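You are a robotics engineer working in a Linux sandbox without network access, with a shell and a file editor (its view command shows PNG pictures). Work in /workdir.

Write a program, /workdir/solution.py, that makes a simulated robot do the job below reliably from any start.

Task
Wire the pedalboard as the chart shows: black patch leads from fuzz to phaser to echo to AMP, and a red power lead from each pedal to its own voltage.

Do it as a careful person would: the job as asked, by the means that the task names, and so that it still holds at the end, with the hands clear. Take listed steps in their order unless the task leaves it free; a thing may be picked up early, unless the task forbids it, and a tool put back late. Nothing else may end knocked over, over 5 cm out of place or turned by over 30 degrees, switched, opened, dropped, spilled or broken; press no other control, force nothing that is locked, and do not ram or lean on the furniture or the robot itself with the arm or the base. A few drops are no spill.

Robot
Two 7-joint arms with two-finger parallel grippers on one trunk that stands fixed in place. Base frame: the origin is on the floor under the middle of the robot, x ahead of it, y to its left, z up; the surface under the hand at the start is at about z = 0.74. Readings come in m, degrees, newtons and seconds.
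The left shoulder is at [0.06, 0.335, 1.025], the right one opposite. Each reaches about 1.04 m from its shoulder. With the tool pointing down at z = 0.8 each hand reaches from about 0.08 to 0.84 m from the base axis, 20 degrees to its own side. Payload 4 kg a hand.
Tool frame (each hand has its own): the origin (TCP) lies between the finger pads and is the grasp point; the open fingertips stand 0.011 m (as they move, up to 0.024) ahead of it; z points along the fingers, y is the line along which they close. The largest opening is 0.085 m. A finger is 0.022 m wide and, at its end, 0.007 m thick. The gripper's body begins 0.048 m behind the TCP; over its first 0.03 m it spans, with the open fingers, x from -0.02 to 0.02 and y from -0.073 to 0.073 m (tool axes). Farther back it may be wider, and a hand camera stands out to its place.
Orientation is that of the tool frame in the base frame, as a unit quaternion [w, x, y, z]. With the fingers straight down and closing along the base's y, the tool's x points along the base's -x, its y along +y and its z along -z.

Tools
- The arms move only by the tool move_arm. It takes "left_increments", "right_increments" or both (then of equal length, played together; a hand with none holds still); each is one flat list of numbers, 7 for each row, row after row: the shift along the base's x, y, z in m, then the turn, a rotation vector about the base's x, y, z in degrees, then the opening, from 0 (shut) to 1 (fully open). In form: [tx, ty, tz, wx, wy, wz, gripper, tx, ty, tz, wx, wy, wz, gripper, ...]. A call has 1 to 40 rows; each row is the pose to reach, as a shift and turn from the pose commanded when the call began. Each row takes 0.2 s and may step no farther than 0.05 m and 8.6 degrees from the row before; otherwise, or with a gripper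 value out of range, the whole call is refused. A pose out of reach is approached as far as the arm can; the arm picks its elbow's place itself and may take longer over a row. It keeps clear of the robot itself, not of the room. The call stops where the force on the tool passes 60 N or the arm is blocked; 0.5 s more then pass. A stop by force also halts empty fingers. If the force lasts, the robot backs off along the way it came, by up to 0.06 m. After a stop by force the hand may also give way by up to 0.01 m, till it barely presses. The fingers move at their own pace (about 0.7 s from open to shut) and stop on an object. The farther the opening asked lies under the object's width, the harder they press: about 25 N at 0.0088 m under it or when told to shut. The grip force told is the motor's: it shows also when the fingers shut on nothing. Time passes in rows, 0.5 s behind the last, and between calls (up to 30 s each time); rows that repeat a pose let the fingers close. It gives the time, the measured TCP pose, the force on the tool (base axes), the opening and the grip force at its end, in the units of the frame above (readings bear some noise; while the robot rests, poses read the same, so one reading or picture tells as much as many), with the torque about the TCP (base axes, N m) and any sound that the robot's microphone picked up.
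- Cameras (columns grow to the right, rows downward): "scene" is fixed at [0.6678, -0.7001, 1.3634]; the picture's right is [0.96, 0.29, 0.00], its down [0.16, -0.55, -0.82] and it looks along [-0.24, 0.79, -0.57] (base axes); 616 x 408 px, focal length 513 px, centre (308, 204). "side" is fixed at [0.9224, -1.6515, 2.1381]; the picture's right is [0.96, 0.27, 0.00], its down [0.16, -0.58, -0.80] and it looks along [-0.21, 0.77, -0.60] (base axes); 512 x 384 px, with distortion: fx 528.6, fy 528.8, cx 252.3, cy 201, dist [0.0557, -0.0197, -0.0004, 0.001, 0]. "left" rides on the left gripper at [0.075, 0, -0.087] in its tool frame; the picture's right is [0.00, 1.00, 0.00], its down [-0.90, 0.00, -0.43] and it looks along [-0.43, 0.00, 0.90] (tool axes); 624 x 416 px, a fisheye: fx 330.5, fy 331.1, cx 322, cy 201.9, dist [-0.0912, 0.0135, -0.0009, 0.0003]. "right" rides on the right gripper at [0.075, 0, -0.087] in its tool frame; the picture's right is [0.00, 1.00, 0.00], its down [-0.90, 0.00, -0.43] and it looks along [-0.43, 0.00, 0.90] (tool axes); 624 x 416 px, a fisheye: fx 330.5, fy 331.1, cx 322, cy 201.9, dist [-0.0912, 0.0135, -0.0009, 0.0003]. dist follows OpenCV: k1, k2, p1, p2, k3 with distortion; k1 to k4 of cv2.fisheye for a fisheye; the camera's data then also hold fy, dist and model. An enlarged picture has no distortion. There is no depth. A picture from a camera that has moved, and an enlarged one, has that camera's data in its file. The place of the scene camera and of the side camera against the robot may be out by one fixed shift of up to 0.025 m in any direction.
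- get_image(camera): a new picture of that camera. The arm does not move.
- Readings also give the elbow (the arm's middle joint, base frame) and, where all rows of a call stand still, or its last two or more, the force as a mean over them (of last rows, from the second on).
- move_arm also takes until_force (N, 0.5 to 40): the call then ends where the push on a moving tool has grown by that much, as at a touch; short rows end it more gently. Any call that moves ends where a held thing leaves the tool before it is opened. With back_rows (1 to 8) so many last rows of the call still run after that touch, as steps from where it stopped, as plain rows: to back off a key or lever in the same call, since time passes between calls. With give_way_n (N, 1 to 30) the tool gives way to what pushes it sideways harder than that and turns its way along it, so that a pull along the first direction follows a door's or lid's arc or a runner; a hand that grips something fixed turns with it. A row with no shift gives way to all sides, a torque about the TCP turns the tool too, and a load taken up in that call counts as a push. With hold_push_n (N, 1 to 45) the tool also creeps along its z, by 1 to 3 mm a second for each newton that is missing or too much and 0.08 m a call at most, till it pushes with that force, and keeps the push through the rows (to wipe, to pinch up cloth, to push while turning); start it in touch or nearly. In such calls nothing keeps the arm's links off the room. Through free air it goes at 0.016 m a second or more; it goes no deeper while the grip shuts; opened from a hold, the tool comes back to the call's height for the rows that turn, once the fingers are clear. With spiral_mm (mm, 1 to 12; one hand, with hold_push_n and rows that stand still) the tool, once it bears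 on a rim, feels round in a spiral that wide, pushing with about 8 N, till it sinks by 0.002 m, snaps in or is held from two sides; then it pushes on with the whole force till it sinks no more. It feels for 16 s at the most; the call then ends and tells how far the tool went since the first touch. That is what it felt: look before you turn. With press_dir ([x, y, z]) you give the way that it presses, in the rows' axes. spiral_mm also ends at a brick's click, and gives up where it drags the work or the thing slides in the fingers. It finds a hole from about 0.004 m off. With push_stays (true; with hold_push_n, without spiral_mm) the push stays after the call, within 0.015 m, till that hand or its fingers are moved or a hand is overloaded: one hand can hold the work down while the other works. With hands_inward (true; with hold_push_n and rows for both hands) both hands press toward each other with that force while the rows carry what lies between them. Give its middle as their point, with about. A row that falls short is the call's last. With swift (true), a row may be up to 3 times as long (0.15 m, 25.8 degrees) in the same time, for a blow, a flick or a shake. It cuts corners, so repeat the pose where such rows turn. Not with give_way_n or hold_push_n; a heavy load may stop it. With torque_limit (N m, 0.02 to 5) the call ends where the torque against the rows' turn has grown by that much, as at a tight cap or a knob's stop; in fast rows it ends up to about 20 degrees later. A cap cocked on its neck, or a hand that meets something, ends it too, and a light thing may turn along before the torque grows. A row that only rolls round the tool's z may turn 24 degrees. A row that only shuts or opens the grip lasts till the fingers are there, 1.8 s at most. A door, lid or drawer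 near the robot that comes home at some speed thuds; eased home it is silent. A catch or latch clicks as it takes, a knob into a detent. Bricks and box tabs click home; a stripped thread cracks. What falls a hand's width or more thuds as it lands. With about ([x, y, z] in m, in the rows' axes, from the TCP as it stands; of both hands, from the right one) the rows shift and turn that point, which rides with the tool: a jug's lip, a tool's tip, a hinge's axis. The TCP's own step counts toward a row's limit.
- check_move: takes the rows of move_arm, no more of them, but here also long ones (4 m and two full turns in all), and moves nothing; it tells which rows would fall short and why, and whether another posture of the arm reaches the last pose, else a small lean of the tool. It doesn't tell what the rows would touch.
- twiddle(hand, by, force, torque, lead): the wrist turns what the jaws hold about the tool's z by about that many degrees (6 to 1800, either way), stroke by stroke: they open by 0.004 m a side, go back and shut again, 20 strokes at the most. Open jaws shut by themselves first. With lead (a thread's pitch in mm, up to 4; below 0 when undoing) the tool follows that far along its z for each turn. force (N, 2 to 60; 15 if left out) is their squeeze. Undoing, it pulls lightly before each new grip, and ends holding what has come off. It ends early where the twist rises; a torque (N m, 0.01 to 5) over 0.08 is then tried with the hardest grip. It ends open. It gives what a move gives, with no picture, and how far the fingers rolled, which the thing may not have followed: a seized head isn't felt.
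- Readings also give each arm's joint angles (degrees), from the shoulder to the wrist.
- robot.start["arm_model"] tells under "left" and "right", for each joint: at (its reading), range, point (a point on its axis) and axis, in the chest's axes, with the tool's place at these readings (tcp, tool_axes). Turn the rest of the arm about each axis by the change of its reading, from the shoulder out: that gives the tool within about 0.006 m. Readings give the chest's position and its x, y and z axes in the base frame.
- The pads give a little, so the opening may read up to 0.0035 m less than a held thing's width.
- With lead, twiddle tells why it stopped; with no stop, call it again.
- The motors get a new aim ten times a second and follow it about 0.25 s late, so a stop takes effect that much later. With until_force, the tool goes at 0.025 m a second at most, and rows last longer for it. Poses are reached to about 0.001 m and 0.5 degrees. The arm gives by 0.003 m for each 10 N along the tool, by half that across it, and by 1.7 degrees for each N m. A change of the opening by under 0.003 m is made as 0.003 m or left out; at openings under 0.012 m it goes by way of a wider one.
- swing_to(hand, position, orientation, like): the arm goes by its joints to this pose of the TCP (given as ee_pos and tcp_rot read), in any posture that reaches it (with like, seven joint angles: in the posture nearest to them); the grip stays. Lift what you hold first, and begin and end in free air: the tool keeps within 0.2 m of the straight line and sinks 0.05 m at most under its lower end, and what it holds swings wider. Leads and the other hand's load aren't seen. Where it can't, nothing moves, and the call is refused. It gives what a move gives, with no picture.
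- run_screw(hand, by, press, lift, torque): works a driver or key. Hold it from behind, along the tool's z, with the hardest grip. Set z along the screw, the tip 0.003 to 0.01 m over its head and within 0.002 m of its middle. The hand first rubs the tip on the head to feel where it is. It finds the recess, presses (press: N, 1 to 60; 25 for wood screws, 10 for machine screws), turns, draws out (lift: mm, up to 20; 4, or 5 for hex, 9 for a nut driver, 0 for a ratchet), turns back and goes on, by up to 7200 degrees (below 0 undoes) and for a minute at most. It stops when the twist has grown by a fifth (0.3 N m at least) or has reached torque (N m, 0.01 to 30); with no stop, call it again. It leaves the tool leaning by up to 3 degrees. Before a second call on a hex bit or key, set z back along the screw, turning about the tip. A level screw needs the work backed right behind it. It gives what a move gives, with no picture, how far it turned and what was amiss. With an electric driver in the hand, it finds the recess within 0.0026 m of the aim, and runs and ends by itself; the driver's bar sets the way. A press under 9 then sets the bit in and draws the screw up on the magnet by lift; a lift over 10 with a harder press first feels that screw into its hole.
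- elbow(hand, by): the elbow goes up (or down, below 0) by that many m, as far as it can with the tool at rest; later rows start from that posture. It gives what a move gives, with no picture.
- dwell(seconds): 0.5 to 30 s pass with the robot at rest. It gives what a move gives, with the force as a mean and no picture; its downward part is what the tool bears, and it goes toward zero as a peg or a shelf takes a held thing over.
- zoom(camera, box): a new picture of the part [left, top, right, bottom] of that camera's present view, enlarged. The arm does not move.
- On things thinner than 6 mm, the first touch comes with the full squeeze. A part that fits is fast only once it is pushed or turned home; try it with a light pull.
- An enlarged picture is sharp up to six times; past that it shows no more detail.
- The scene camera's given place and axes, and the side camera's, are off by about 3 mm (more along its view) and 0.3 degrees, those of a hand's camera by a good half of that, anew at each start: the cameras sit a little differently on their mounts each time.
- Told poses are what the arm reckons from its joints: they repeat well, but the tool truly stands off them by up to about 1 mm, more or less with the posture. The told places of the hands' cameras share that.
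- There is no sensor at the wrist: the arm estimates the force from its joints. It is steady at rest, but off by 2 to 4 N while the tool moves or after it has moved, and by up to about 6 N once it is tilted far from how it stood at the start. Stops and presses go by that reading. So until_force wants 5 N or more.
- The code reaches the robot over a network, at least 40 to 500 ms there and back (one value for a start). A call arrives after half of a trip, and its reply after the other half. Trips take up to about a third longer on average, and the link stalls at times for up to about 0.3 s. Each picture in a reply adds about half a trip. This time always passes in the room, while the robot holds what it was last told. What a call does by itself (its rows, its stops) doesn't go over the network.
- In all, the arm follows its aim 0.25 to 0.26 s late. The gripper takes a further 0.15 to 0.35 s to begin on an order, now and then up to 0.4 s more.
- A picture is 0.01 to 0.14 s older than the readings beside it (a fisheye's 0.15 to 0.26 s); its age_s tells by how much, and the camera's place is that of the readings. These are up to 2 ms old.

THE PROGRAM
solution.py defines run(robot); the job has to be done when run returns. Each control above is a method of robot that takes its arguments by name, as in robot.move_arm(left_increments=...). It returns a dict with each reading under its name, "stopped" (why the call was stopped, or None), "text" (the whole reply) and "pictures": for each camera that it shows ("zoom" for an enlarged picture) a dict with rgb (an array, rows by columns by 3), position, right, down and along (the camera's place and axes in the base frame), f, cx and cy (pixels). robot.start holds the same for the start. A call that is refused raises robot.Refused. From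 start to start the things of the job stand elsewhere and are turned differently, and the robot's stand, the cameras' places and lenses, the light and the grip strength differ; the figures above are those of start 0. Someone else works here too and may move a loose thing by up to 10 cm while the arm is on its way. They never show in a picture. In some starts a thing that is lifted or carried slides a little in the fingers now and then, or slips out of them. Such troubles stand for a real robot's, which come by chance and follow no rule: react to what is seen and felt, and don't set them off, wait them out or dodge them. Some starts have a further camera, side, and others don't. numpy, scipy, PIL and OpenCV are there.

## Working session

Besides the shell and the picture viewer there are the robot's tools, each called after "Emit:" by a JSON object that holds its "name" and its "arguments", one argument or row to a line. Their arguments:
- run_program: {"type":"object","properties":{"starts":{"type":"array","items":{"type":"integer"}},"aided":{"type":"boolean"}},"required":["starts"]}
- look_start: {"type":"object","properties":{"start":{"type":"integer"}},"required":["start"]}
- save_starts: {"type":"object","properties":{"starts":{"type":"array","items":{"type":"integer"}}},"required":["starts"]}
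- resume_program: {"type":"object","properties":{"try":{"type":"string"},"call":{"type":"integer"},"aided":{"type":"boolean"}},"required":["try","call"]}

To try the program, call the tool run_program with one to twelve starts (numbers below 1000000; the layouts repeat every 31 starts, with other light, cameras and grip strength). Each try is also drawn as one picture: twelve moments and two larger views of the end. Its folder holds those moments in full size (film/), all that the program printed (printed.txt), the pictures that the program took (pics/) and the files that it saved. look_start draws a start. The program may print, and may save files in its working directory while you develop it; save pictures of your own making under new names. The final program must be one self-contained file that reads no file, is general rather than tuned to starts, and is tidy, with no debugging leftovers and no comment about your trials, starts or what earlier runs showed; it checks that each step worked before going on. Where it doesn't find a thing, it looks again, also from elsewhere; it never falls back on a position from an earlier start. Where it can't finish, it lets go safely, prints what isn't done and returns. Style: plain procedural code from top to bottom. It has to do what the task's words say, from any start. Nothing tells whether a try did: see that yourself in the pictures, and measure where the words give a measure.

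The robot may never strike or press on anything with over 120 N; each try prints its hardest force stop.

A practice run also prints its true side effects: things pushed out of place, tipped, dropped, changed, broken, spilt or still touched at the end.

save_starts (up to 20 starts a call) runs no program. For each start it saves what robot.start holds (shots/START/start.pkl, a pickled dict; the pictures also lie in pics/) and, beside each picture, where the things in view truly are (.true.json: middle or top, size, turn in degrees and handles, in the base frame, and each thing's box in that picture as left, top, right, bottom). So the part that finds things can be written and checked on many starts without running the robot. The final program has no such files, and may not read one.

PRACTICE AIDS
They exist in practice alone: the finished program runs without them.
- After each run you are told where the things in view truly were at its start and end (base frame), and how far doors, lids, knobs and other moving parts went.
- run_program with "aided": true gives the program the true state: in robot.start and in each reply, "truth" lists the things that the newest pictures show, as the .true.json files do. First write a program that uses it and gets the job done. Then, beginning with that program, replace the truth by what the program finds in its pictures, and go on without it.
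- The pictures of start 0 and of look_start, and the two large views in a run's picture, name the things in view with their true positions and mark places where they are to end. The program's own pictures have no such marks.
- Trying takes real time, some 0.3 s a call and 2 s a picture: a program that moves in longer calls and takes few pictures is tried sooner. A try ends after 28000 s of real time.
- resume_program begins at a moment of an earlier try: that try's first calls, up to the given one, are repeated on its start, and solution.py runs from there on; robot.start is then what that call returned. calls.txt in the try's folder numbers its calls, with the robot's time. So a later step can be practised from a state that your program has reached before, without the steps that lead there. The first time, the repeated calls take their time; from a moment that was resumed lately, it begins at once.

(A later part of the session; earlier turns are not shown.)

```bash
cd /workdir; cat src/e_act.py
```

```text
# ---------------------------------------------------------------- handling a plug

def ready(board, hand):
    return lookout(board, 0.28) if hand == 'right' else (place(board, 0.08, 0.17, 1.03), (board[2], 0, 0))


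def take_turn(robot, job, hand):
    """Have only this hand over the table."""
    if job['working'] == hand:
        return
    if job['working']:
        other = job['working']
        take_posture(robot, other)
        go(robot, other, [ready(job['board'], other), (PARKED[other], (job['board'][2], 0, 0))], 0.0, settle=0)
    go(robot, hand, [ready(job['board'], hand)], 0.0)
    job['working'] = hand


def set_gap(robot, hand, gap):
    return nudge(robot, hand, np.zeros(3), gap, rows=3)


def let_go(robot, hand, gap):
    """Open the fingers and draw them straight up, clear of all cables."""
    if now[hand + '_finger_gap'] < gap - 0.003:
        set_gap(robot, hand, gap)
    position, angles = tool_pose(hand)[0], tool_angles(hand)
    if position[2] < TABLE + 0.10:
        go(robot, hand, [(position * [1, 1, 0] + (TABLE + 0.10) * UP, angles)], gap, step=0.02, settle=0)
    if position[2] < TABLE + 0.16:
        go(robot, hand, [(position * [1, 1, 0] + (TABLE + 0.16) * UP, angles)], gap + 0.012, step=0.03, settle=0)


def holds(hand, width):
    return -0.0036 < now[hand + '_finger_gap'] - width < 0.0016 and now[hand + '_finger_gap'] > 0.0008


def carry(robot, hand, stops):
    """Move what is held through the stops, but not against a cable that has caught."""
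    return go(robot, hand, stops, 0.0, step=0.02, turn=7.0, settle=0, until_force=SNAG)


def lay_down(robot, hand, stops, gap):
    """Carry what is held to the last stop, or as far as it will go, and leave it on the table."""
    position, angles = stops[-1]
    if now[hand + '_finger_gap'] > 0.0008:
        if not carry(robot, hand, stops[:-1] + [(position + 0.012 * UP, angles)]):
            position, angles = tool_pose(hand)[0] * [1, 1, 0] + position[2] * UP, tool_angles(hand)
        go(robot, hand, [(position, angles)], 0.0, step=0.004, settle=0, until_force=8.0)
    let_go(robot, hand, gap)


def close_look(robot, hand, plug):
    """The plug as seen from just above, or None if it is no longer there."""
    frame = (*plug['centre'][:2], plug['yaw'] + 90.0)
    picture = zoom_on(robot, hand, place(frame, [-0.06, -0.06, 0.06, 0.06], [-0.045, 0.045] * 2, TABLE))
    plan = make_plan([picture], frame, (-0.065, 0.065), (-0.05, 0.05))
    seen = centre_plug(plan, polish_plug(plan, plug['kind'], plug['centre'], plug['yaw']))
    log('close look', np.round((seen['centre'] - plug['centre']) @ attitude(plug['yaw']) * 1000, 1), round(wrap(seen['yaw'] - plug['yaw']), 1), round(seen['score'], 2), round(plug['score'], 2))  #D
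    mark('close', plug=plug, seen=seen)  #D
    return seen if seen['score'] > 0.4 else None


def pinch(robot, grip):
    """Come down from the hover, shut the fingers and tell whether they hold something of the right width."""
    hand, position, angles = grip['hand'], grip['position'], grip['angles']
    if go(robot, hand, [(position + 0.016 * UP, angles)], grip['gap'], step=0.01, until_force=SNAG):
        go(robot, hand, [(position, angles)], grip['gap'], step=0.004, until_force=9.0)
        log('down', np.round((tool_pose(hand)[0] - position) * 1000, 1), now[hand + '_force'], now['stopped'])  #D
        if tool_pose(hand)[0][2] < position[2] + (0.005 if 'bed' in grip and grip['plug'] else 0.0018):
            set_gap(robot, hand, 0.0)
            log('gap', now[hand + '_finger_gap'], now[hand + '_grasp_force'], now[hand + '_force'])  #D
            return holds(hand, grip['width'])
    return False


def find_socket(picture, board, kind, socket):
    """The board, shifted so that the socket is where the picture shows it between the fingers; None if unseen."""
    cell, half, search = 0.0002, (26 if kind == 'patch' else 23), 45
    z, u = np.mgrid[half + search:-half - search - 1:-1, -half - search:half + search + 1] * cell
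    grid = place(board, SOCKETS[socket] + u, 0.0, JACK_Z + z)
    radius = np.hypot(*np.mgrid[-half:half + 1, -half:half + 1]) * cell
    pattern = radius > 0.0038 if kind == 'patch' else abs(radius - 0.00375) < 0.0003
    face = sample(picture, np.float32(picture['rgb']).mean(2), grid)
    match = cv2.matchTemplate(face, cv2.GaussianBlur(np.float32(pattern), (0, 0), 1.5), cv2.TM_CCOEFF_NORMED)
    row, column = np.unravel_index(match.argmax(), match.shape)
    eye = picture['position']
    sight = grid[row + half, column + half] - eye
    shift = eye + sight * (JACK_Z - eye[2]) / sight[2] - place(board, SOCKETS[socket], 0.0, JACK_Z)
    log('socket', socket, round(float(match.max()), 2), np.round(np.array(on_board((0, 0, board[2]), shift)) * 1000, 1))  #D
    mark('socket', board=board, socket=socket, kind=kind)  #D
    return board + [shift[0], shift[1], 0.0] if match.max() > (0.7 if kind == 'patch' else 0.5) else None


def find_held(picture, grip):
    """The grip, corrected for how the plug has tipped and slid, by the two ends of its barrel; None if unclear."""
    shape, (position, axes), (held, pitch) = PLUGS[grip['kind']], tool_pose(grip['hand']), grip['meant']
    ahead, aside, up = attitude(0.0, pitch) @ axes.T
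    slide, dip, side = (g.ravel() for g in np.mgrid[-0.015:0.0151:0.0005, -16:37:2.0, -0.0018:0.0019:0.0006])
    sin, cos = np.sin(np.radians(dip)), np.cos(np.radians(dip))
    lift = np.maximum(BARREL * abs(sin) + shape['radius'] * cos, shape['tip'] * sin + 0.003 * cos) - shape['radius']
    centres = position + axes @ held + np.c_[slide, side, lift] @ [ahead, aside, up]
    axis, top = np.c_[cos, -sin] @ [ahead, up], np.c_[sin, cos] @ [ahead, up]
    tones = np.log(cv2.GaussianBlur(np.float32(picture['rgb']), (0, 0), 1.2) + 20)

    def rim(along, radius=shape['radius'], arc=np.linspace(-0.9, 0.9, 12)[:, None]):
        points = (centres + along * axis)[:, None] + radius * (np.cos(arc) * top[:, None] + np.sin(arc) * aside)
        return sample(picture, tones, points, np.nan)

    front = rim(0.0136) - rim(0.0146)
    rear = ramp((rim(-0.015) - (rim(-0.0162) + rim(-0.0138)) / 2)[..., 1], 0.0, 0.3).mean(1)
    if grip['kind'] == 'power':
        front, sides = front @ [1, -1, 0], np.array([[-2.1], [2.1]])
        outline = [rim(along, radius, sides) - rim(along - 0.0015, radius + 0.0006, sides) for along, radius in ((-0.0243, 0.0026), (-0.021, 0.0033), (-0.0145, 0.005))]
        rear = 0.6 * rear + 0.4 * ramp(np.hstack(outline) @ [1, -1, 0], 0.0, 0.6).mean(1)
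    else:
        front = front.max(2)
    score = np.nan_to_num(np.sqrt(ramp(front, 0.0, 0.5).mean(1) * rear))
    best = (score * (1 - 0.004 * abs(dip) - 10 * abs(slide))).argmax()
    log('held', round(slide[best] * 1000, 1), dip[best], round(score[best], 2), round(rear[best], 2), round(side[best] * 1000, 1))  #D
    found = dict(grip, held=(centres[best] - position) @ axes * [1, 0, 1], angles=(grip['angles'][0], pitch + dip[best], 0.0))
    return found if score[best] > 0.45 else None


def line_up(robot, board, grip, strict):
    """Hold the plug level before its socket. Gives the board and the grip as they are seen there, or None."""
    hand = grip['hand']
    for look in range(3):
        if not (-10 < grip['angles'][1] < 46 and go(robot, hand, [viewing_stop(board, grip)], 0.0, step=0.012, until_force=SNAG)):
            return None
        picture = zoom_on(robot, hand, place(board, SOCKETS[grip['socket']] + np.array([-0.02, 0.02] * 2), [-0.02, -0.02, 0.09, 0.09], JACK_Z + 0.004))
        seen = find_held(picture, grip) or (None if strict else grip)
        if not (seen and holds(hand, grip['width'])):
            return None
        grip, tipped = seen, abs(seen['angles'][1] - grip['angles'][1]) > 5
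        found = find_socket(picture, board, grip['kind'], grip['socket'])
        if found is not None and not tipped:
            return found, grip
    return None


def rock(robot, hand, centre, inward, shift, turn, gap):
    """Shift and turn the aim while the held plug, with centre on its axis, is rocked about that axis."""
    position, axes = tool_pose(hand)
    angles = []
    for side in (10.0, -10.0):
        twist = Rotation.from_rotvec(side * inward, degrees=True).as_matrix()
        if reach_margin(hand, centre + twist @ (position - centre), twist @ axes) > 0.002:
            angles += [side / 2, side, side / 2, 0.0]
    angles = angles or [0.0, 0.0]
    shares = np.arange(1, len(angles) + 1) / len(angles)
    rows = [float(x) for t, a in zip(shares, angles) for x in (*(t * shift), *(t * turn + a * inward), gap / OPENING)]
    return note(robot.move_arm(**{hand + '_increments': rows}, about=[float(x) for x in centre - position]))


def press(robot, hand, centre, inward, travel, limit, gap):
    """Push a plug inward in short steps, rocking it where it binds, up to a snap or the end of the travel.

    The arm yields under the push; the aim makes up for that and gives way to side forces, so the plug stays
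    straight. Gives how far the hand went."""
    (start, axes), idle, width = tool_pose(hand), np.array(now[hand + '_force']), now[hand + '_finger_gap']
    slope = np.tan(np.radians(tool_angles(hand)[1]))
    aim, relief, load = np.zeros(3), np.zeros(3), np.zeros(3)
    gone, stalls = 0.0, 0
    while not now['snapped'] and gone < travel and stalls < 4 and (gap or now[hand + '_finger_gap'] > width - 0.0004):
        force, lag = -load @ inward, aim @ inward - gone
        step = np.clip(min((limit - force) / 2200, limit / 1500 - lag), 0.0, 0.003 if force < 4.0 else 0.002)
        side = load + force * inward
        relief = np.clip(relief + 0.0002 * side * ramp(np.linalg.norm(side), 2.0, 5.0), -0.0025, 0.0025)
        shift = (aim @ inward + step) * inward + relief + slope * max(lag, 0.0) * UP - aim
        turn = np.clip(Rotation.from_matrix(axes @ tool_pose(hand)[1].T).as_rotvec(degrees=True), -0.7, 0.7) * (force > 4.0)
        if force > 7.0 or lag > 0.0045:
            reply = rock(robot, hand, centre + gone * inward, inward, shift, turn, gap)
        else:
            reply = nudge(robot, hand, shift, gap, rows=2, turn=turn)
        aim, before = aim + shift, gone
        gone, load = (tool_pose(hand)[0] - start) @ inward, now[hand + '_force'] - idle
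        stalls = stalls + 1 if step < 0.001 and gone - before < 0.0006 else 0
        log('   push aim %.1f gone %.1f F %.1f' % (aim @ inward * 1000, gone * 1000, -load @ inward), np.round(load @ attitude(bearing(inward)) * [1, 1, -1], 1)[1:], now[hand + '_finger_gap'], np.round(relief * 1000, 1), 'SNAP' * now['snapped'])  #D
        if reply['stopped']:
            return gone
    if aim @ inward - gone > 0.0015:
        nudge(robot, hand, tool_pose(hand)[0] - start - aim, gap)
    return gone


def push_home(robot, board, grip, depth):
    """Close the fingers behind the barrel of a plug that stands in its socket, and push it till it snaps."""
    hand, shape, inward = grip['hand'], PLUGS[grip['kind']], heading(board[2])
    full, gap = shape['tip'] - BARREL, shape['cable'] + 0.0015
    for limit in (16.0, 22.0):
        log('BOOT', round(depth, 4))  #D
        position, angles = socket_stop(board, grip, depth - 0.034)
        set_gap(robot, hand, 0.022)
        go(robot, hand, [(position, angles), (position - 0.009 * UP, angles)], 0.022, step=0.006, until_force=SNAG)
        set_gap(robot, hand, gap)
        centre = place(board, SOCKETS[grip['socket']], shape['tip'] - depth + 0.034, JACK_Z)
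        press(robot, hand, centre, inward, full - depth + 0.016, limit, gap)
        if now['snapped']:
            return True
        depth -= 0.004
    return False


def insert(robot, board, grip, rise):
    """Work the plug into its socket. Gives 'home', 'out' (it is before the socket again) or 'stuck'."""
    hand, tip, inward = grip['hand'], PLUGS[grip['kind']]['tip'], heading(board[2])
    full, depth, now['snapped'] = tip - BARREL, -0.005, False
    go(robot, hand, [socket_stop(board, grip, depth, rise)], 0.0, step=0.01, until_force=SNAG)
    centre = place(board, SOCKETS[grip['socket']], tip - depth, JACK_Z + rise)
    depth += press(robot, hand, centre, inward, full + 0.010, 14.0, 0.0)
    if not now['snapped'] and (grip['kind'] == 'power' or depth < 0.4 * full):
        log('PULL', round(depth, 4))  #D
        return 'out' if carry(robot, hand, [socket_stop(board, grip, -0.012, rise)]) or depth < 0.003 else 'stuck'
    return 'home' if now['snapped'] or push_home(robot, board, grip, min(depth, full - 0.004)) else 'stuck'


def take(robot, grip):
    """Go above the grip's place, look closely at its plug and pinch. Gives the grip as it is held, or None."""
    hand, plug = grip['hand'], grip['plug']
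    arrived = go(robot, hand, grip_stops(grip)[:1], grip['gap'])
    seen = arrived and plug and close_look(robot, hand, plug)
    if seen:
        grip = take_grip(dict(grip, plug=seen), seen['centre'] - grip['rest'] * heading(seen['yaw']), seen['yaw'] + grip['turn'])
    if arrived and (seen or 'socket' not in grip) and pinch(robot, grip):
        return grip
    let_go(robot, hand, grip['gap'])
    return None


def connect(robot, job, grip):
    """Take the plug, carry it to its socket and push it home; else put it back. Gives what became of it."""
    hand, board = grip['hand'], job['board']
    grip = take(robot, grip)
    if not grip:
        return 'missed'
    position, axes = tool_pose(hand)
    grip['held'] = (grip['plug']['centre'] - position) @ axes * [1, 0, 1]
    grip['meant'] = grip['held'], grip['angles'][1]
    way = carry_stops(board, grip)
    arrived = carry(robot, hand, way[:-1]) and holds(hand, grip['width'])
    log('carried', arrived, now[hand + '_finger_gap'], now[hand + '_force'], now[hand + '_joint angles'])  #D
    for rise in (0.0, -0.0025, 0.0025, -0.005) if arrived else ():
        seen = line_up(robot, board, grip, strict=job['view'] < 4)
        if not seen:
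            break
        board, grip = seen
        result = insert(robot, board, grip, rise)
        if result != 'out':
            let_go(robot, hand, grip['width'] + 0.009)
            return result
    above = tool_pose(hand)[0] * [1, 1, 0] + max(way[-2][0][2], tool_pose(hand)[0][2]) * UP
    lifted = tool_pose(hand)[0][2] > way[0][0][2] + 0.02
    lay_down(robot, hand, [(above, tool_angles(hand)), way[1]] * int(lifted) + [way[0]], grip['gap'])
    return 'out'


# ---------------------------------------------------------------- the job

def search_board(robot, job):
    """Look for the board afresh, with the right hand out of the fixed camera's way."""
    for spot, yaw in (((0.40, -0.30, 1.20), 0.0), ((0.36, -0.02, 1.20), 45.0), ((0.30, -0.62, 1.16), 0.0)):
        go(robot, 'right', [(np.array(spot), (yaw, 10, 0))], 0.0)
        board, score = spot_board([note(robot.get_image(camera=c))['pictures'][c] for c in ('scene', 'right')])
        log('search', board, score)  #D
        if score > 2.0:
            job['board'] = board
            return


def survey(robot, job):
    """Look down on the table; update the board's pose and give the plan, or None if the board isn't found."""
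    take_turn(robot, job, 'right')
    take_posture(robot, 'right')
    for attempt in range(4):
        board = job['board']
        go(robot, 'right', [lookout(board, (0.28, 0.22, 0.33)[(job['view'] + attempt) % 3])], 0.0)
        pictures = [zoom_on(robot, 'right', place(board, [a, a, b, b], [-0.11, 0.31] * 2, [BOX_Z[1], TABLE] * 2))
                    for a, b in ((-0.09, 0.3), (0.22, 0.61))]
        fitted, match = fit_board(pictures, board)
        log('survey', np.round(fitted, 4), round(match, 2), now['clock'])  #D
        if match < 0.2:
            search_board(robot, job)
            continue
        job['board'] = fitted
        if np.hypot(*(fitted - board)[:2]) < 0.03:
            mark('survey', board=fitted, seated=job['seated'], earlier=job['earlier'], mates=job['mates'], table=job['table'])  #D
            return make_plan(pictures, fitted, (-0.1, 0.64), (-0.03, 0.34))
    return None


def check_seats(robot, job):
    """Survey the table, and strike off the sockets that are seen to be empty from two sides. Gives the plan."""
    suspects = [(kind, sockets, socket) for kind in PLUGS for sockets in job['seated'][kind] for socket in sockets]
    for look in range(2):
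        plan = survey(robot, job)
        if plan is None:
            return None
        suspects = [(kind, sockets, socket) for kind, sockets, socket in suspects
                    if seat_score(plan, job['board'], kind, socket, socket in job['stuck']) < 0.3]
        if not suspects:
            break
        log('SUSPECT', [s[2] for s in suspects])  #D
        job['view'] += 1
    for kind, sockets, socket in suspects:
        sockets.remove(socket)
        job['stuck'].pop(socket, None)
        job['mates'].pop(socket, None)
    return plan


def read_table(job, plan):
    """The leads of each kind, each with how sure their pairing is. Adds to the plan where there is room."""
    job['table'] = job['table'] or table_outline(plan)
    map_hidden(plan, filled(job))
    found, leads, plugs = {}, [], []
    for kind in PLUGS:
        seen = find_plugs(plan, job['table'], kind)
        found[kind] = find_leads(plan, job['table'], kind, seen, job['seated'][kind], job['earlier'][kind], job['mates'])
        job['earlier'][kind] = [np.array([end['centre'] for end in lead['ends']]) for lead in found[kind][0]
                                if all(end and 'socket' not in end for end in lead['ends'])]
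        leads += found[kind][0]
        plugs += [plug for plug in seen if plug['score'] > 0.6]
    map_room(plan, leads, plugs)
    map_overhead(plan, leads, filled(job))
    return found


def plug_one_end(robot, job, grips, done):
    """Try the best of the plugging grips that the arm can follow. Tells whether there was one."""
    refusals = []
    for grip in sorted(grips, key=lambda grip: grip['cost']):
        sort = (grip['hand'], grip['socket'], grip['plug']['yaw'])
        if refusals.count(sort) == 3:
            continue
        take_turn(robot, job, grip['hand'])
        way, home = carry_stops(job['board'], grip), socket_stop(job['board'], grip, PLUGS[grip['kind']]['tip'] - BARREL + 0.006)
        log('try', grip['hand'], grip['socket'], np.int32(np.array(on_board(job['board'], grip['plug']['centre'])) * 1000), grip['angles'][1:], grip['lean'], 'gap', round(grip['gap'], 4), 'retreat', round(grip['retreat'], 3), round(grip['cost'], 1), 'landing' in grip and (np.int32(np.array(on_board(job['board'], grip['landing'][0])) * 1000), int(wrap(grip['landing'][1] - job['board'][2])), grip['slant']))  #D
        if can_follow(robot, grip['hand'], grip_stops(grip) + way[:2] + way[-2:] + [home]):
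            result = connect(robot, job, grip)
            log({'home': 'SEATED', 'out': 'FAILED', 'missed': 'FAILED', 'stuck': 'STUCK'}[result], grip['socket'], now['clock'])  #D
            if result in ('missed', 'out'):
                job['failed'] += [grip['plug']['centre']] * (2 if result == 'out' and done else 1)
            else:
                done.append(grip['socket'])
                job['mates'] = {s: spot for s, spot in job['mates'].items() if s not in done}
                if 'landing' in grip:
                    job['mates'][grip['socket']] = grip['landing'][0]
                if result == 'stuck':
                    job['stuck'][grip['socket']] = dict(grip, pushes=0)
            return True
        refusals.append(sort)
    return False


def best_shifts(job, plan, ends, leads, connections):
    """The best ways to lay one of the ends where it can be seen and taken, clear of the connections."""
    grips = sorted((grip for lead, end in ends for grip in shifting_grips(job, plan, lead, end, leads)), key=lambda grip: grip['cost'])
    shifts, spots = [], []
    for grip in grips:
        spot = (grip['hand'], grip['rest'], grip['yaw'], grip['turn'])
        if spots.count(spot) < 2 and len(spots) < 24:
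            spots.append(spot)
            shifts += filter(None, [lay_stops(job, plan, grip, connections)])
    return sorted(shifts, key=lambda shift: shift['cost'])


def shift_one_end(robot, job, shifts):
    """Carry out the first of the shifts that the arm can follow. Tells whether there was one."""
    for shift in shifts[:8]:
        take_turn(robot, job, shift['hand'])
        log('SHIFT', shift['hand'], np.int32(np.array(on_board(job['board'], shift['point'])) * 1000), np.round(shift['angles']), shift['rest'], 'to', np.int32(np.array(on_board(job['board'], shift['bed'])) * 1000), int(wrap(shift['bed_yaw'] - job['board'][2])), round(shift['cost'], 1))  #D
        if can_follow(robot, shift['hand'], grip_stops(shift) + shift['stops']):
            job['failed'].append(shift['point'])
            if take(robot, shift):
                lay_down(robot, shift['hand'], shift['stops'], shift['gap'])
                plug = shift['lead']['ends'][shift['end']]
                for pair in job['earlier'][plug['kind']] if plug else ():
                    pair[np.all(pair == plug['centre'], axis=1)] = shift['bed']
                if 'socket' in shift['lead']['ends'][0]:
                    job['mates'][shift['lead']['ends'][0]['socket']] = shift['bed']
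            return True
    return False


def loose(leads):
    return [lead for lead in leads if lead['ends'][0] and 'socket' not in lead['ends'][0]]


def make_way(robot, job, plan, found, sockets):
    """Lay aside a plug of a power lead that the connection would cover altogether. Tells whether one was moved."""
    for lead in loose(found['power'][0]):
        ends = [(lead, end) for end, plug in enumerate(lead['ends']) if plug and plug['score'] > 0.6 and failures(job, plug['centre']) < 2]
        if exposure(job['board'], lead, made(job) + [sockets]) > max(exposure(job['board'], lead, made(job)), 0.6):
            log('WAY')  #D
            shifts = best_shifts(job, plan, ends, found['patch'][0] + found['power'][0], WIRING['patch'])
            if shift_one_end(robot, job, [shift for shift in shifts if shift['plug'] and shift['cost'] < 16]):
                return True
    return False


def push_again(robot, job, grip):
    """Give a plug that stopped short in its socket another push."""
    hand, board, depth = grip['hand'], job['board'], 0.4 * (PLUGS[grip['kind']]['tip'] - BARREL)
    take_turn(robot, job, hand)
    grip['pushes'], now['snapped'] = grip['pushes'] + 1, False
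    if go(robot, hand, [socket_stop(board, grip, depth - 0.034, rise) for rise in (0.10, 0.05)], 0.022) and push_home(robot, board, grip, depth):
        del job['stuck'][grip['socket']]
    let_go(robot, hand, 0.022)


def next_step(robot, job, plan, kind, index, attempt):
    """Bring a connection one step on: make way for it, plug in one end, or lay a plug where it can be taken."""
    found, sockets, done = read_table(job, plan), WIRING[kind][index], job['seated'][kind][index]
    leads, margin = found[kind]
    log('leads', [(round(l['cost'], 1), [e and (e.get('socket') or (*np.int32(np.array(on_board(job['board'], e['centre'])) * 1000).tolist(), int(wrap(e['yaw'] - job['board'][2])), round(float(e['score']), 2))) for e in l['ends']]) for l in leads], round(margin, 1))  #D
    if done:
        lead = next(lead for lead in leads if lead['ends'][0] and lead['ends'][0].get('socket') == done[0])
        ends, unsure = [(lead, 1)], margin < 3.0 or lead['ends'][1] is None
        if unsure and attempt == 0:
            log('UNSURE')  #D
            return
        grips = [] if unsure and attempt < 4 else plugging_grips(job, plan, lead['ends'][1], sockets[sockets[0] == done[0]])
    elif kind == 'patch' and attempt < 3 and make_way(robot, job, plan, found, sockets):
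        return
    else:
        ends = list(itertools.product(loose(leads), (0, 1)))
        grips = [grip for lead in loose(leads) for order in (sockets, sockets[::-1]) for grip in first_end_grips(job, plan, lead, *order)]
    if plug_one_end(robot, job, grips, done):
        return
    if not shift_one_end(robot, job, best_shifts(job, plan, ends, found['patch'][0] + found['power'][0], made(job))):
        job['failed'] += [lead['ends'][end]['centre'] for lead, end in ends if lead['ends'][end]]
        log('NOTHING TO DO')  #D


def wire(robot, job):
    """Work through the connections in the chart's order. One that won't go is left till the others are made."""
    connections = [(kind, index) for kind in WIRING for index in range(3)]
    tries = dict.fromkeys(connections, 0)
    for step in range(80):
        plan = check_seats(robot, job)
        unmade = [c for c in connections if len(job['seated'][c[0]][c[1]]) < 2 and tries[c] < 20]
        stuck = [grip for grip in job['stuck'].values() if grip['pushes'] < 2]
        if plan is None or not unmade + stuck:
            return
        if stuck:
            push_again(robot, job, stuck[0])
            continue
        kind, index = min(unmade, key=lambda c: tries[c] // 14)
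        before = len(filled(job)) - len(job['stuck'])
        next_step(robot, job, plan, kind, index, tries[kind, index])
        progress = len(filled(job)) - len(job['stuck']) > before
        tries[kind, index] = 0 if progress else tries[kind, index] + 1
        job['view'] = 0 if progress else job['view'] + 1


def run(robot):
    note(robot.start)
    for hand in SHOULDER:
        lenses[hand] = mount(hand, robot.start['pictures'][hand])
    board, score = spot_board([robot.start['pictures'][camera] for camera in ('scene', 'left', 'right')])
    job = {'board': board, 'table': None, 'working': None, 'view': 0, 'failed': [], 'stuck': {}, 'mates': {},
           'seated': {kind: [[], [], []] for kind in WIRING}, 'earlier': {kind: [] for kind in WIRING}}
    try:
        for hand in ('left', 'right'):
            take_posture(robot, hand)
            true_camera(robot, hand)
            if hand == 'left':
                go(robot, hand, [(PARKED[hand], (board[2], 0, 0))], 0.0, settle=0)
        if score < 2.0:
            search_board(robot, job)
        wire(robot, job)
    except robot.Refused as refusal:
        print('The robot refused a move:', refusal)
        let_go(robot, job['working'] or 'right', 0.024)
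    missing = [socket for socket in SOCKETS if socket not in filled(job) or socket in job['stuck']]
    print('Not plugged home: ' + ', '.join(missing) if missing else 'All six leads are connected.')
```

```bash
cd /workdir; cat src/b_board.py src/c_leads.py
```

```text
# ---------------------------------------------------------------- the board

def pedal_colours(rgb):
    """How red (fuzz), yellow (phaser) and blue (echo) each pixel is."""
    c = cv2.GaussianBlur(np.float32(rgb), (0, 0), 1.0)
    r, g, b = np.moveaxis(c / (c.sum(2, keepdims=True) + 30), 2, 0)
    red = ramp(r - g, 0.15, 0.28) * ramp(g - b, 0.14, 0.08)
    yellow = ramp(g - b, 0.12, 0.22) * ramp(r - g, -0.03, 0.02) * ramp(r - g, 0.24, 0.17)
    blue = ramp(b - r, 0.12, 0.2) * ramp(g - r, 0.06, 0.12)
    return np.float32(np.dstack([red, yellow, blue]))


def spot_board(pictures):
    """Search the whole workspace for the three pedals in their row; gives the board and a score."""
    cell = 0.008
    y, x = np.mgrid[-0.9:0.9:cell, -0.2:1.4:cell]
    grid = np.dstack([x, y, np.full_like(x, BOX_Z[1])])
    plan = sum(sample(p, pedal_colours(p['rgb']), grid) for p in pictures)
    dy, dx = np.mgrid[-36:37, -36:37] * cell
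    best = (-1.0, None)
    for yaw in np.arange(-180.0, 180.0, 3.0):
        u, v = on_board((0, 0, yaw), np.dstack([dx, dy, 0 * dx]))
        score = 0
        for k, middle in enumerate(PEDALS):
            far = np.maximum(abs(u + 0.234 - middle), abs(v))
            top, around = far < 0.047, (far > 0.06) & (far < 0.085) & (v < 0.05)
            kernel = np.float32(top / top.sum() - 0.5 * around / around.sum())
            score = score + np.sqrt(np.maximum(cv2.filter2D(plan[..., k], -1, kernel, borderType=cv2.BORDER_CONSTANT), 0))
        at = np.unravel_index(score.argmax(), score.shape)
        if score[at] > best[0]:
            best = (score[at], np.array([*place((x[at], y[at], yaw), -0.234, 0.05, 0)[:2], yaw]))
    return best[1], best[0]


def outline_match(board, views, reach):
    """How well each pedal's outline follows the edge of its colour, from 0 to 1."""
    scores = np.zeros(3)
    for k, middle in enumerate(PEDALS):
        u, v, z = np.meshgrid([middle - 0.0495, middle + 0.0495], [-0.0995, -0.0005], BOX_Z)
        corners = place(board, u.ravel(), v.ravel(), z.ravel())
        total, count = 0.0, 0.0
        for picture, colours in views:
            hull = cv2.convexHull(np.float32(project(picture, corners)))[:, 0]
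            edges = np.roll(hull, -1, 0) - hull
            lengths = np.linalg.norm(edges, axis=1) + 1e-6
            inward = edges[:, ::-1] * [-1, 1] / lengths[:, None] * reach
            along = hull[:, None] + edges[:, None] * np.linspace(0.1, 0.9, 14)[:, None]
            inner, outer = (ndimage.map_coordinates(colours[k], (along + side * inward[:, None]).T[::-1], order=1, cval=np.nan)
                            for side in (1, -1))
            total += np.nansum((inner - outer) * lengths)
            count += np.sum(np.isfinite(inner - outer) * lengths)
        scores[k] = total / max(count, 2000.0)
    return scores


def fit_board(pictures, board):
    """Refine the board's pose on the pedals' outlines; gives it with the worst pedal's match."""
    colours = [pedal_colours(p['rgb']) for p in pictures]
    for reach, move in ((20.0, 0.02), (7.0, 0.006), (2.5, 0.002)):
        views = [(p, [cv2.GaussianBlur(c[..., k], (0, 0), reach * 0.7) for k in range(3)]) for p, c in zip(pictures, colours)]
        simplex = np.vstack([board, board + np.diag([move, move, 200 * move])])
        board = optimize.minimize(lambda b: -outline_match(b, views, reach).sum(), board, method='Nelder-Mead',
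                                  options=dict(initial_simplex=simplex, maxfev=110, xatol=1e-4, fatol=1e-4)).x
    return board, outline_match(board, views, 5.0).min()


def lookout(board, u):
    """A pose of the right hand from which its camera sees the table in front of the board."""
    options = []
    for v in np.arange(0.14, 0.36, 0.03):
        angles = (board[2], np.degrees(np.arctan2(v, 0.44)) - 29.5, 0.0)
        axes = attitude(*angles)
        position = place(board, u, v, TABLE + 0.44) - axes @ CAMERA
        options.append((min(reach_margin('right', position, axes), 0.06) - 0.1 * v, position, angles))
    return max(options, key=lambda option: option[0])[1:]


# ---------------------------------------------------------------- the leads

def lead_marks(rgb):
    """Per pixel of a plan at 1 mm: black cable, red lead, brightness against the ground, and bare table."""
    c = np.float32(rgb)
    ground = cv2.dilate(np.float32(cv2.medianBlur(rgb, 41)) + 4, np.ones((31, 31)))
    light, pale = c.max(2), c.min(2)
    share = c / (c.sum(2, keepdims=True) + 30)
    red = ramp(share[..., 0] - share[..., 1], 0.08, 0.28) * ramp(share[..., 1] - share[..., 2], 0.13, 0.08)
    dip = 1 - light / np.minimum(cv2.morphologyEx(light, cv2.MORPH_CLOSE, np.ones((17, 17))) + 4, 1.1 * ground.max(2))
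    grey = (pale > 0.7 * np.percentile(pale, 75)) & (share[..., 0] - share[..., 2] < 0.1)
    green = share[..., 1] - np.maximum(share[..., 0], share[..., 2]) > 0.04
    return {'patch': ramp(dip, 0.25, 0.65), 'power': red, 'bare': np.float32(grey | green), 'light': c[..., 1] / ground[..., 1]}


def make_plan(pictures, frame, u_range, v_range):
    """The table seen from above at 1 mm a pixel, from pictures that share one viewpoint."""
    v, u = np.mgrid[v_range[0]:v_range[1]:0.001, u_range[0]:u_range[1]:0.001]
    grid = place(frame, u, v, TABLE + 0.005)
    plan = {'frame': frame, 'corner': (u_range[0], v_range[0]), 'eye': np.array(pictures[0]['position'])}
    depth = np.zeros(u.shape)
    for picture in pictures:
        pixels = np.float32(project(picture, grid))
        inside = np.minimum(pixels, np.array(picture['rgb'].shape[1::-1]) - 1 - pixels).min(2)
        rgb = cv2.remap(picture['rgb'], pixels[..., 0], pixels[..., 1], cv2.INTER_LINEAR, borderMode=cv2.BORDER_REPLICATE)
        for name, mark in lead_marks(rgb).items():
            plan[name] = np.float32(np.where(inside > depth, mark, plan.get(name, 0.0)))
        depth = np.maximum(depth, inside)
    plan['seen'] = np.float32(depth > 0)
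    return plan


def plan_pixels(plan, points):
    """Where points show on the plan: along the line of sight down to its level."""
    eye = plan['eye']
    flat = eye + (points - eye) * (eye[2] - TABLE - 0.005) / (eye[2] - points[..., 2:])
    u, v = on_board(plan['frame'], flat)
    return np.array([v - plan['corner'][1], u - plan['corner'][0]]) * 1000


def read(plan, name, points):
    return ndimage.map_coordinates(plan[name], plan_pixels(plan, np.asarray(points)), order=1)


def plug_score(plan, kind, centres, yaws):
    """How much the plan looks like a plug with its barrel at each centre, pointing along each yaw."""
    ahead, aside = heading(yaws)[:, None, None], heading(yaws + 90.0)[:, None, None]

    def spots(name, along, across, up=0.0):
        along, across = np.array(along)[:, None, None], np.array(across)[:, None]
        return read(plan, name, centres[:, None, None] + (along * ahead + across * aside + up * UP) / 1000)

    def mean(*where):
        return spots(*where).mean((1, 2))

    def ridge(along, middle, side):
        top, flanks = spots('light', along, middle).max(2), []
        for rim in (spots('light', along, s * np.array(side)).min(2) for s in (-1, 1)):
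            flanks.append(ramp(top - rim, 0.04, 0.22) * (0.35 + 0.65 * ramp(rim / np.clip(top, 0.5, 1.0), 0.36, 0.5)))
        return np.sqrt(flanks[0] * flanks[1]).mean(1)

    barrel, pin = (-12, -7, -2, 3, 8, 12), (20, 26, 32, 38, 42)
    if kind == 'power':
        body = mean('power', barrel, (-4, 0, 4))
        tail = mean('power', (-20, -25, -30), (0,))
        clear = 1 - np.minimum(*(mean('power', (17, 20), (-4, 0, 4), up) for up in (-4, 4)))
        clear *= np.minimum(*(mean('power', (11, 13), (-3, 3), up) for up in (-3, 3)))
        waist = 1 - mean('power', (-26, -30), (-5, 5))
        flanks = 1 - mean('power', barrel, (-7.5, 7.5))
        return body ** 1.5 * np.sqrt(tail * clear * waist * flanks) * (0.8 + 0.2 * ridge((18, 21), (0,), (4,)))
    boot = mean('patch', (-17, -18.5), (-2.8, 0, 2.8), 2) ** 1.5 * mean('patch', (-22, -26, -30), (0,))
    metal = ramp(mean('light', (-13, -11), (-2, 0, 2), 5), 0.35, 0.75) * (1 - mean('power', barrel + pin, (0,)))
    body = ridge(barrel, (-3, 0, 3), (7, 8.5))
    dull = ramp(mean('light', pin, (-8, 8)) - mean('light', pin, (-2, 0, 2)), 0.04, 0.2) * (1 - mean('patch', (50, 54), (-3, 0, 3)))
    return np.sqrt(boot * metal * body * (0.15 + 0.85 * np.maximum(ridge(pin, (-1.2, 1.2), (3.5, 5)), 0.8 * dull)))


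def polish_plug(plan, kind, centre, yaw):
    for move in (0.0016, 0.0016, 0.0008, 0.0004):
        dx, dy, turn = (g.ravel() for g in np.mgrid[-2:3, -2:3, -2:3])
        centres, yaws = centre + np.c_[dx, dy, 0 * dx] * move, yaw + turn * move * 2000
        scores = plug_score(plan, kind, centres, yaws)
        centre, yaw = centres[scores.argmax()], yaws[scores.argmax()]
    return {'kind': kind, 'centre': centre, 'yaw': wrap(yaw), 'score': scores.max()}


def centre_plug(plan, plug):
    """The plug, shifted sideways and turned to lie evenly between the edges of its outline."""
    shape = PLUGS[plug['kind']]
    along = np.r_[np.arange(-0.012, 0.013, 0.003), np.arange(0.024, shape['tip'] - 0.002, 0.003)]
    half = np.where(along < BARREL, shape['radius'], 0.0031)
    shift, turn = (g.reshape(-1, 1) for g in np.mgrid[-0.005:0.0051:0.00025, -8:8.1:1.0])
    yaws = plug['yaw'] + turn
    centres = plug['centre'] + shift[..., None] * heading(plug['yaw'] + 90.0)

    def spots(name, along, across):
        return read(plan, name, centres + np.c_[along] * heading(yaws) + np.c_[across] * heading(yaws + 90.0))

    score = 1.0
    for side in (-1, 1):
        step = spots('light', along, side * (half - 0.0007)) - spots('light', along, side * (half + 0.0007))
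        boot = spots(plug['kind'], [-0.019, -0.021, -0.023, -0.026], side * np.array([0.0035, 0.003, 0.0025, 0.0018]))
        score = score * np.sqrt(np.minimum(abs(step), 0.25)).mean(1) * boot.mean(1)
    return dict(plug, centre=centres[score.argmax(), 0], yaw=wrap(yaws[score.argmax(), 0]))


def find_plugs(plan, table, kind):
    """The plugs of a kind that lie on the table, likeliest first."""
    thick = cv2.blur(plan[kind], (5, 5)) > (0.75 if kind == 'power' else 0.6)
    v, u = np.array(np.nonzero(thick[::2, ::2])) * 0.002 + np.array(plan['corner'])[::-1, None]
    seeds = place(plan['frame'], u, v, TABLE + PLUGS[kind]['radius'])
    yaws = np.tile(np.arange(0.0, 360.0, 10.0), len(seeds))
    centres = np.repeat(seeds, 36, 0) + (0.019 if kind == 'patch' else 0.0) * heading(yaws)
    scores = plug_score(plan, kind, centres, yaws) * (read(plan, 'hidden', centres) < 0.5)
    plugs = []
    for _ in range(24):
        if scores.max(initial=0) < 0.25:
            break
        best = scores.argmax()
        plug = polish_plug(plan, kind, centres[best], yaws[best])
        scores[np.linalg.norm(centres - centres[best], axis=1) < 0.009] = 0
        offsets = [(plug['centre'] - p['centre']) @ attitude(p['yaw']) for p in plugs]
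        if not any(abs(d[0]) < 0.03 and abs(d[1]) < 0.008 for d in offsets):
            plugs.append(plug)
    plugs = [p for p in plugs if p['score'] > 0.4 and within(table, p['centre']) > -0.015 and read(plan, 'hidden', [p['centre']]) < 0.5]
    return sorted(plugs, key=lambda p: -p['score'])


def plug_line(plug, start, end):
    return plug['centre'] + np.arange(start, end, 0.001)[:, None] * heading(plug['yaw'])


def paint(plan, image, points, width, value):
    cv2.polylines(image, [np.int32(np.round(plan_pixels(plan, points)[::-1].T))], False, value, width)


def map_hidden(plan, sockets):
    """Add to the plan where the board and the plugs in these sockets hide the table."""
    board, hidden = plan['frame'], np.zeros(plan['seen'].shape, np.uint8)
    paint(plan, hidden, place(board, [-0.01, 0.478], -0.010, BOX_Z[0]), 46, 1)
    for socket in sockets:
        paint(plan, hidden, place(board, SOCKETS[socket], [0.0, 0.028], JACK_Z), 15, 1)
    plan['hidden'] = np.float32(hidden)


def table_outline(plan):
    """The table top as a convex outline: corners, and the inward normals of the edges from them."""
    labels = ndimage.label(ndimage.binary_opening(plan['bare'] > 0.5, iterations=2))[0]
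    v, u = np.mgrid[0.03:0.12:0.005, 0.05:0.45:0.005]
    row, column = np.int32(plan_pixels(plan, place(plan['frame'], u, v, TABLE)))
    top = np.isin(labels, labels[row, column]) & (labels > 0)
    hull = cv2.approxPolyDP(cv2.convexHull(cv2.findNonZero(np.uint8(top))), 2.0, True)[:, 0] / 1000 + plan['corner']
    corners = place(plan['frame'], hull[:, 0], hull[:, 1], 0.0)
    normals = heading(bearing(np.roll(corners, -1, 0) - corners) + 90.0)
    return corners, normals * np.sign(np.sum((corners.mean(0) - corners) * normals, 1))[:, None]


def within(table, points):
    """How far points lie inside the table's edge."""
    corners, normals = table
    return (np.asarray(points) @ normals.T - np.sum(corners * normals, 1)).min(-1)


def seated_plug(board, kind, socket):
    return {'kind': kind, 'centre': place(board, SOCKETS[socket], BARREL + 0.001, JACK_Z), 'yaw': board[2], 'socket': socket}


def seat_score(plan, board, kind, socket, proud):
    """How much it looks as if a plug stood in the socket, from 0 to 1. A proud one may stand farther out."""
    u, v = np.meshgrid(SOCKETS[socket] + np.arange(-0.006, 0.0061, 0.001), np.arange(0.022, 0.048, 0.002), indexing='ij')
    scores = []
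    for out in np.arange(0.0, PLUGS[kind]['tip'] - BARREL, 0.005) if proud else [0.0]:
        marks = np.minimum(*(read(plan, kind, place(board, u + side, v + out, JACK_Z)) for side in (-0.001, 0.001)))
        scores.append((marks * 1.8 * (v > 0.032) if kind == 'patch' else marks).mean(1).max())
    return max(scores)


def cable_heights(first, second, lengths):
    """A cable lies on the table but for the stretch that hangs down from a seated plug."""
    lift = np.zeros_like(lengths)
    for plug, distance in ((first, lengths), (second, CABLE - lengths)):
        if plug and 'socket' in plug:
            t = ramp(distance, 0.0, 0.14)
            lift = np.maximum(lift, 1 - t * t * (3 - 2 * t))
    return TABLE + 0.003 + lift * (JACK_Z - TABLE - 0.003)


def trace(plan, table, plug, ends):
    """Follow a plug's cable. Gives a cost and a path to each of the ends; an end of None stands for any place."""
    step, turns = 0.005, np.array([0.0, -6, 6, -13, 13, -22, 22, -34, 34, -48, 48])
    lengths = np.arange(1, 73) * step
    heights = cable_heights(plug, ends[0], lengths)
    points, yaws, costs = (plug['centre'] - TAIL * heading(plug['yaw']))[None], np.array([plug['yaw'] + 180.0]), np.zeros(1)
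    history, best = [(points, None)], [(np.inf, 0, 0)] * len(ends)
    for k, (length, height) in enumerate(zip(lengths, heights), 1):
        parents = np.repeat(np.arange(len(points)), len(turns))
        turn = np.tile(turns, len(points))
        yaws, start = yaws[parents] + turn, points[parents]
        points = start + step * heading(yaws)
        points[:, 2] = height
        seen = (read(plan, plug['kind'], points) + read(plan, plug['kind'], (start + points) / 2)) / 2
        beyond = 0.004 - within(table, points)
        seen = np.where(beyond > 0, np.maximum(seen, 0.7 - 0.4 * ramp(beyond, 0.03, 0.08)), seen)
        seen = seen + (0.5 - seen) * read(plan, 'hidden', points)
        costs = costs[parents] + 1.0 - seen + np.where(beyond > 0, 0.25, 0.5) * np.minimum((turn / 25) ** 2, abs(turn) / 25)
        order = np.argsort(costs)[:18000]
        grain = np.where((beyond[order] > 0) | (costs[order] > costs.min() + 2.0), 2.0, 1.0)[:, None]
        cells = np.int64(np.round(np.c_[points[order, :2] / 0.002, yaws[order] % 360 / 10] / grain) * grain) @ [1 << 24, 1 << 8, 1]
        keep = order[np.sort(np.unique(cells, return_index=True)[1])[:2000]]
        points, yaws, costs = points[keep], yaws[keep], costs[keep]
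        history.append((points, parents[keep]))
        for i, end in enumerate(ends if abs(length - CABLE) < 0.06 else ()):
            total = costs + ((length - CABLE) / 0.014) ** 2
            if end:
                along, across, _ = ((points - end['centre']) @ attitude(end['yaw'])).T
                miss = np.hypot(np.maximum(abs(along - TAIL) - 0.003, 0), across)
                total = total + (miss / 0.003) ** 2 + (wrap(yaws - end['yaw']) / 30) ** 2
            best[i] = min(best[i], (total.min(), k, total.argmin()))
    found = []
    for cost, k, index in best:
        path = []
        for points, parents in history[k::-1]:
            path.append(points[index])
            index = 0 if parents is None else parents[index]
        found.append((min(cost, 30.0), np.array(path[::-1])))
    return found


def overlap(first, second):
    if first['path'] is None or second['path'] is None:
        return 0.0
    gaps = np.linalg.norm(first['path'][:, None, :2] - second['path'][:, :2], axis=2).min(1)
    return 0.3 * ramp(gaps, 0.004, 0.0025).sum()


def pair_doubt(first, second, earlier):
    """Plugs more likely share a lead if they did so in these places before, or else lie side by side."""
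    ends = np.array([first['centre'], second['centre']])
    doubt = 2.0 * ramp(abs(np.linalg.norm(ends[0] - ends[1]) - 0.035), 0.003, 0.015)
    doubt += 2.0 * ramp(abs(wrap(first['yaw'] - second['yaw'])), 8.0, 30.0)
    for before in earlier:
        for order in (before, before[::-1]):
            doubt = min(doubt, 4.0 * ramp(np.linalg.norm(ends - order, axis=1), 0.004, 0.03).sum() - 3.0)
    return doubt


def find_leads(plan, table, kind, plugs, seated, earlier, expected):
    """Sort the plugs and cables of a kind into three leads. seated lists the sockets filled so far, lead by lead,
    and expected tells by socket where the other end of a half-connected lead was laid.

    A lead has two ends (None where one can't be seen) and the path of its cable. Also gives by how much
    the next best reading, with another mate for a half-connected lead, is worse."""
    known = [[seated_plug(plan['frame'], kind, socket) for socket in sockets] for sockets in seated if sockets]
    plugs = plugs[:8 - sum(map(len, known))]
    weak = [15 * max(0.0, 0.8 - p['score']) - 10 * ramp(p['score'], 0.6, 0.85) for p in plugs] + [9.0]
    groups = []
    for ends in known:
        mates, spot = ends[1:] or plugs + [None], expected.get(ends[0]['socket'])
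        astray = [0.0 if spot is None else 8 * ramp(np.linalg.norm(m['centre'] - spot), 0.03, 0.09) if m else 8.0 for m in mates]
        groups.append([{'ends': [ends[0], mate], 'path': path, 'uses': {i} if mate and not ends[1:] else set(),
                        'cost': cost + (0 if ends[1:] else weak[i] + astray[i])}
                       for i, (mate, (cost, path)) in enumerate(zip(mates, trace(plan, table, ends[0], mates)))])
    if len(known) < 3:
        traces = [trace(plan, table, plug, plugs + [None]) for plug in plugs]
        fresh = [{'ends': [None, None], 'path': None, 'uses': set(), 'cost': 36.0}]
        for i, plug in enumerate(plugs):
            fresh.append({'ends': [plug, None], 'path': traces[i][-1][1], 'uses': {i}, 'cost': traces[i][-1][0] + weak[i] + weak[-1]})
            for j in range(i):
                a, b = (i, j) if traces[i][j][0] < traces[j][i][0] else (j, i)
                cost = traces[a][b][0] + weak[i] + weak[j] + pair_doubt(plugs[i], plugs[j], earlier)
                fresh.append({'ends': [plugs[a], plugs[b]], 'path': traces[a][b][1], 'uses': {i, j}, 'cost': cost})
        groups += [fresh[:1] + sorted(fresh[1:], key=lambda lead: lead['cost'])[:18]] * (3 - len(known))
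    readings = [(0.0, [])]
    for group in groups:
        readings = [(cost + lead['cost'] + sum(overlap(lead, other) for other in leads), leads + [lead])
                    for cost, leads in readings for lead in group if not any(lead['uses'] & other['uses'] for other in leads)]
        readings = sorted(readings, key=lambda reading: reading[0])[:150]
    cost, leads = readings[0]
    rivals = [c for c, others in readings if any(b['uses'] - a['uses'] for a, b in zip(leads[:len(known)], others))]
    return leads, min(rivals, default=cost + 50.0) - cost
```

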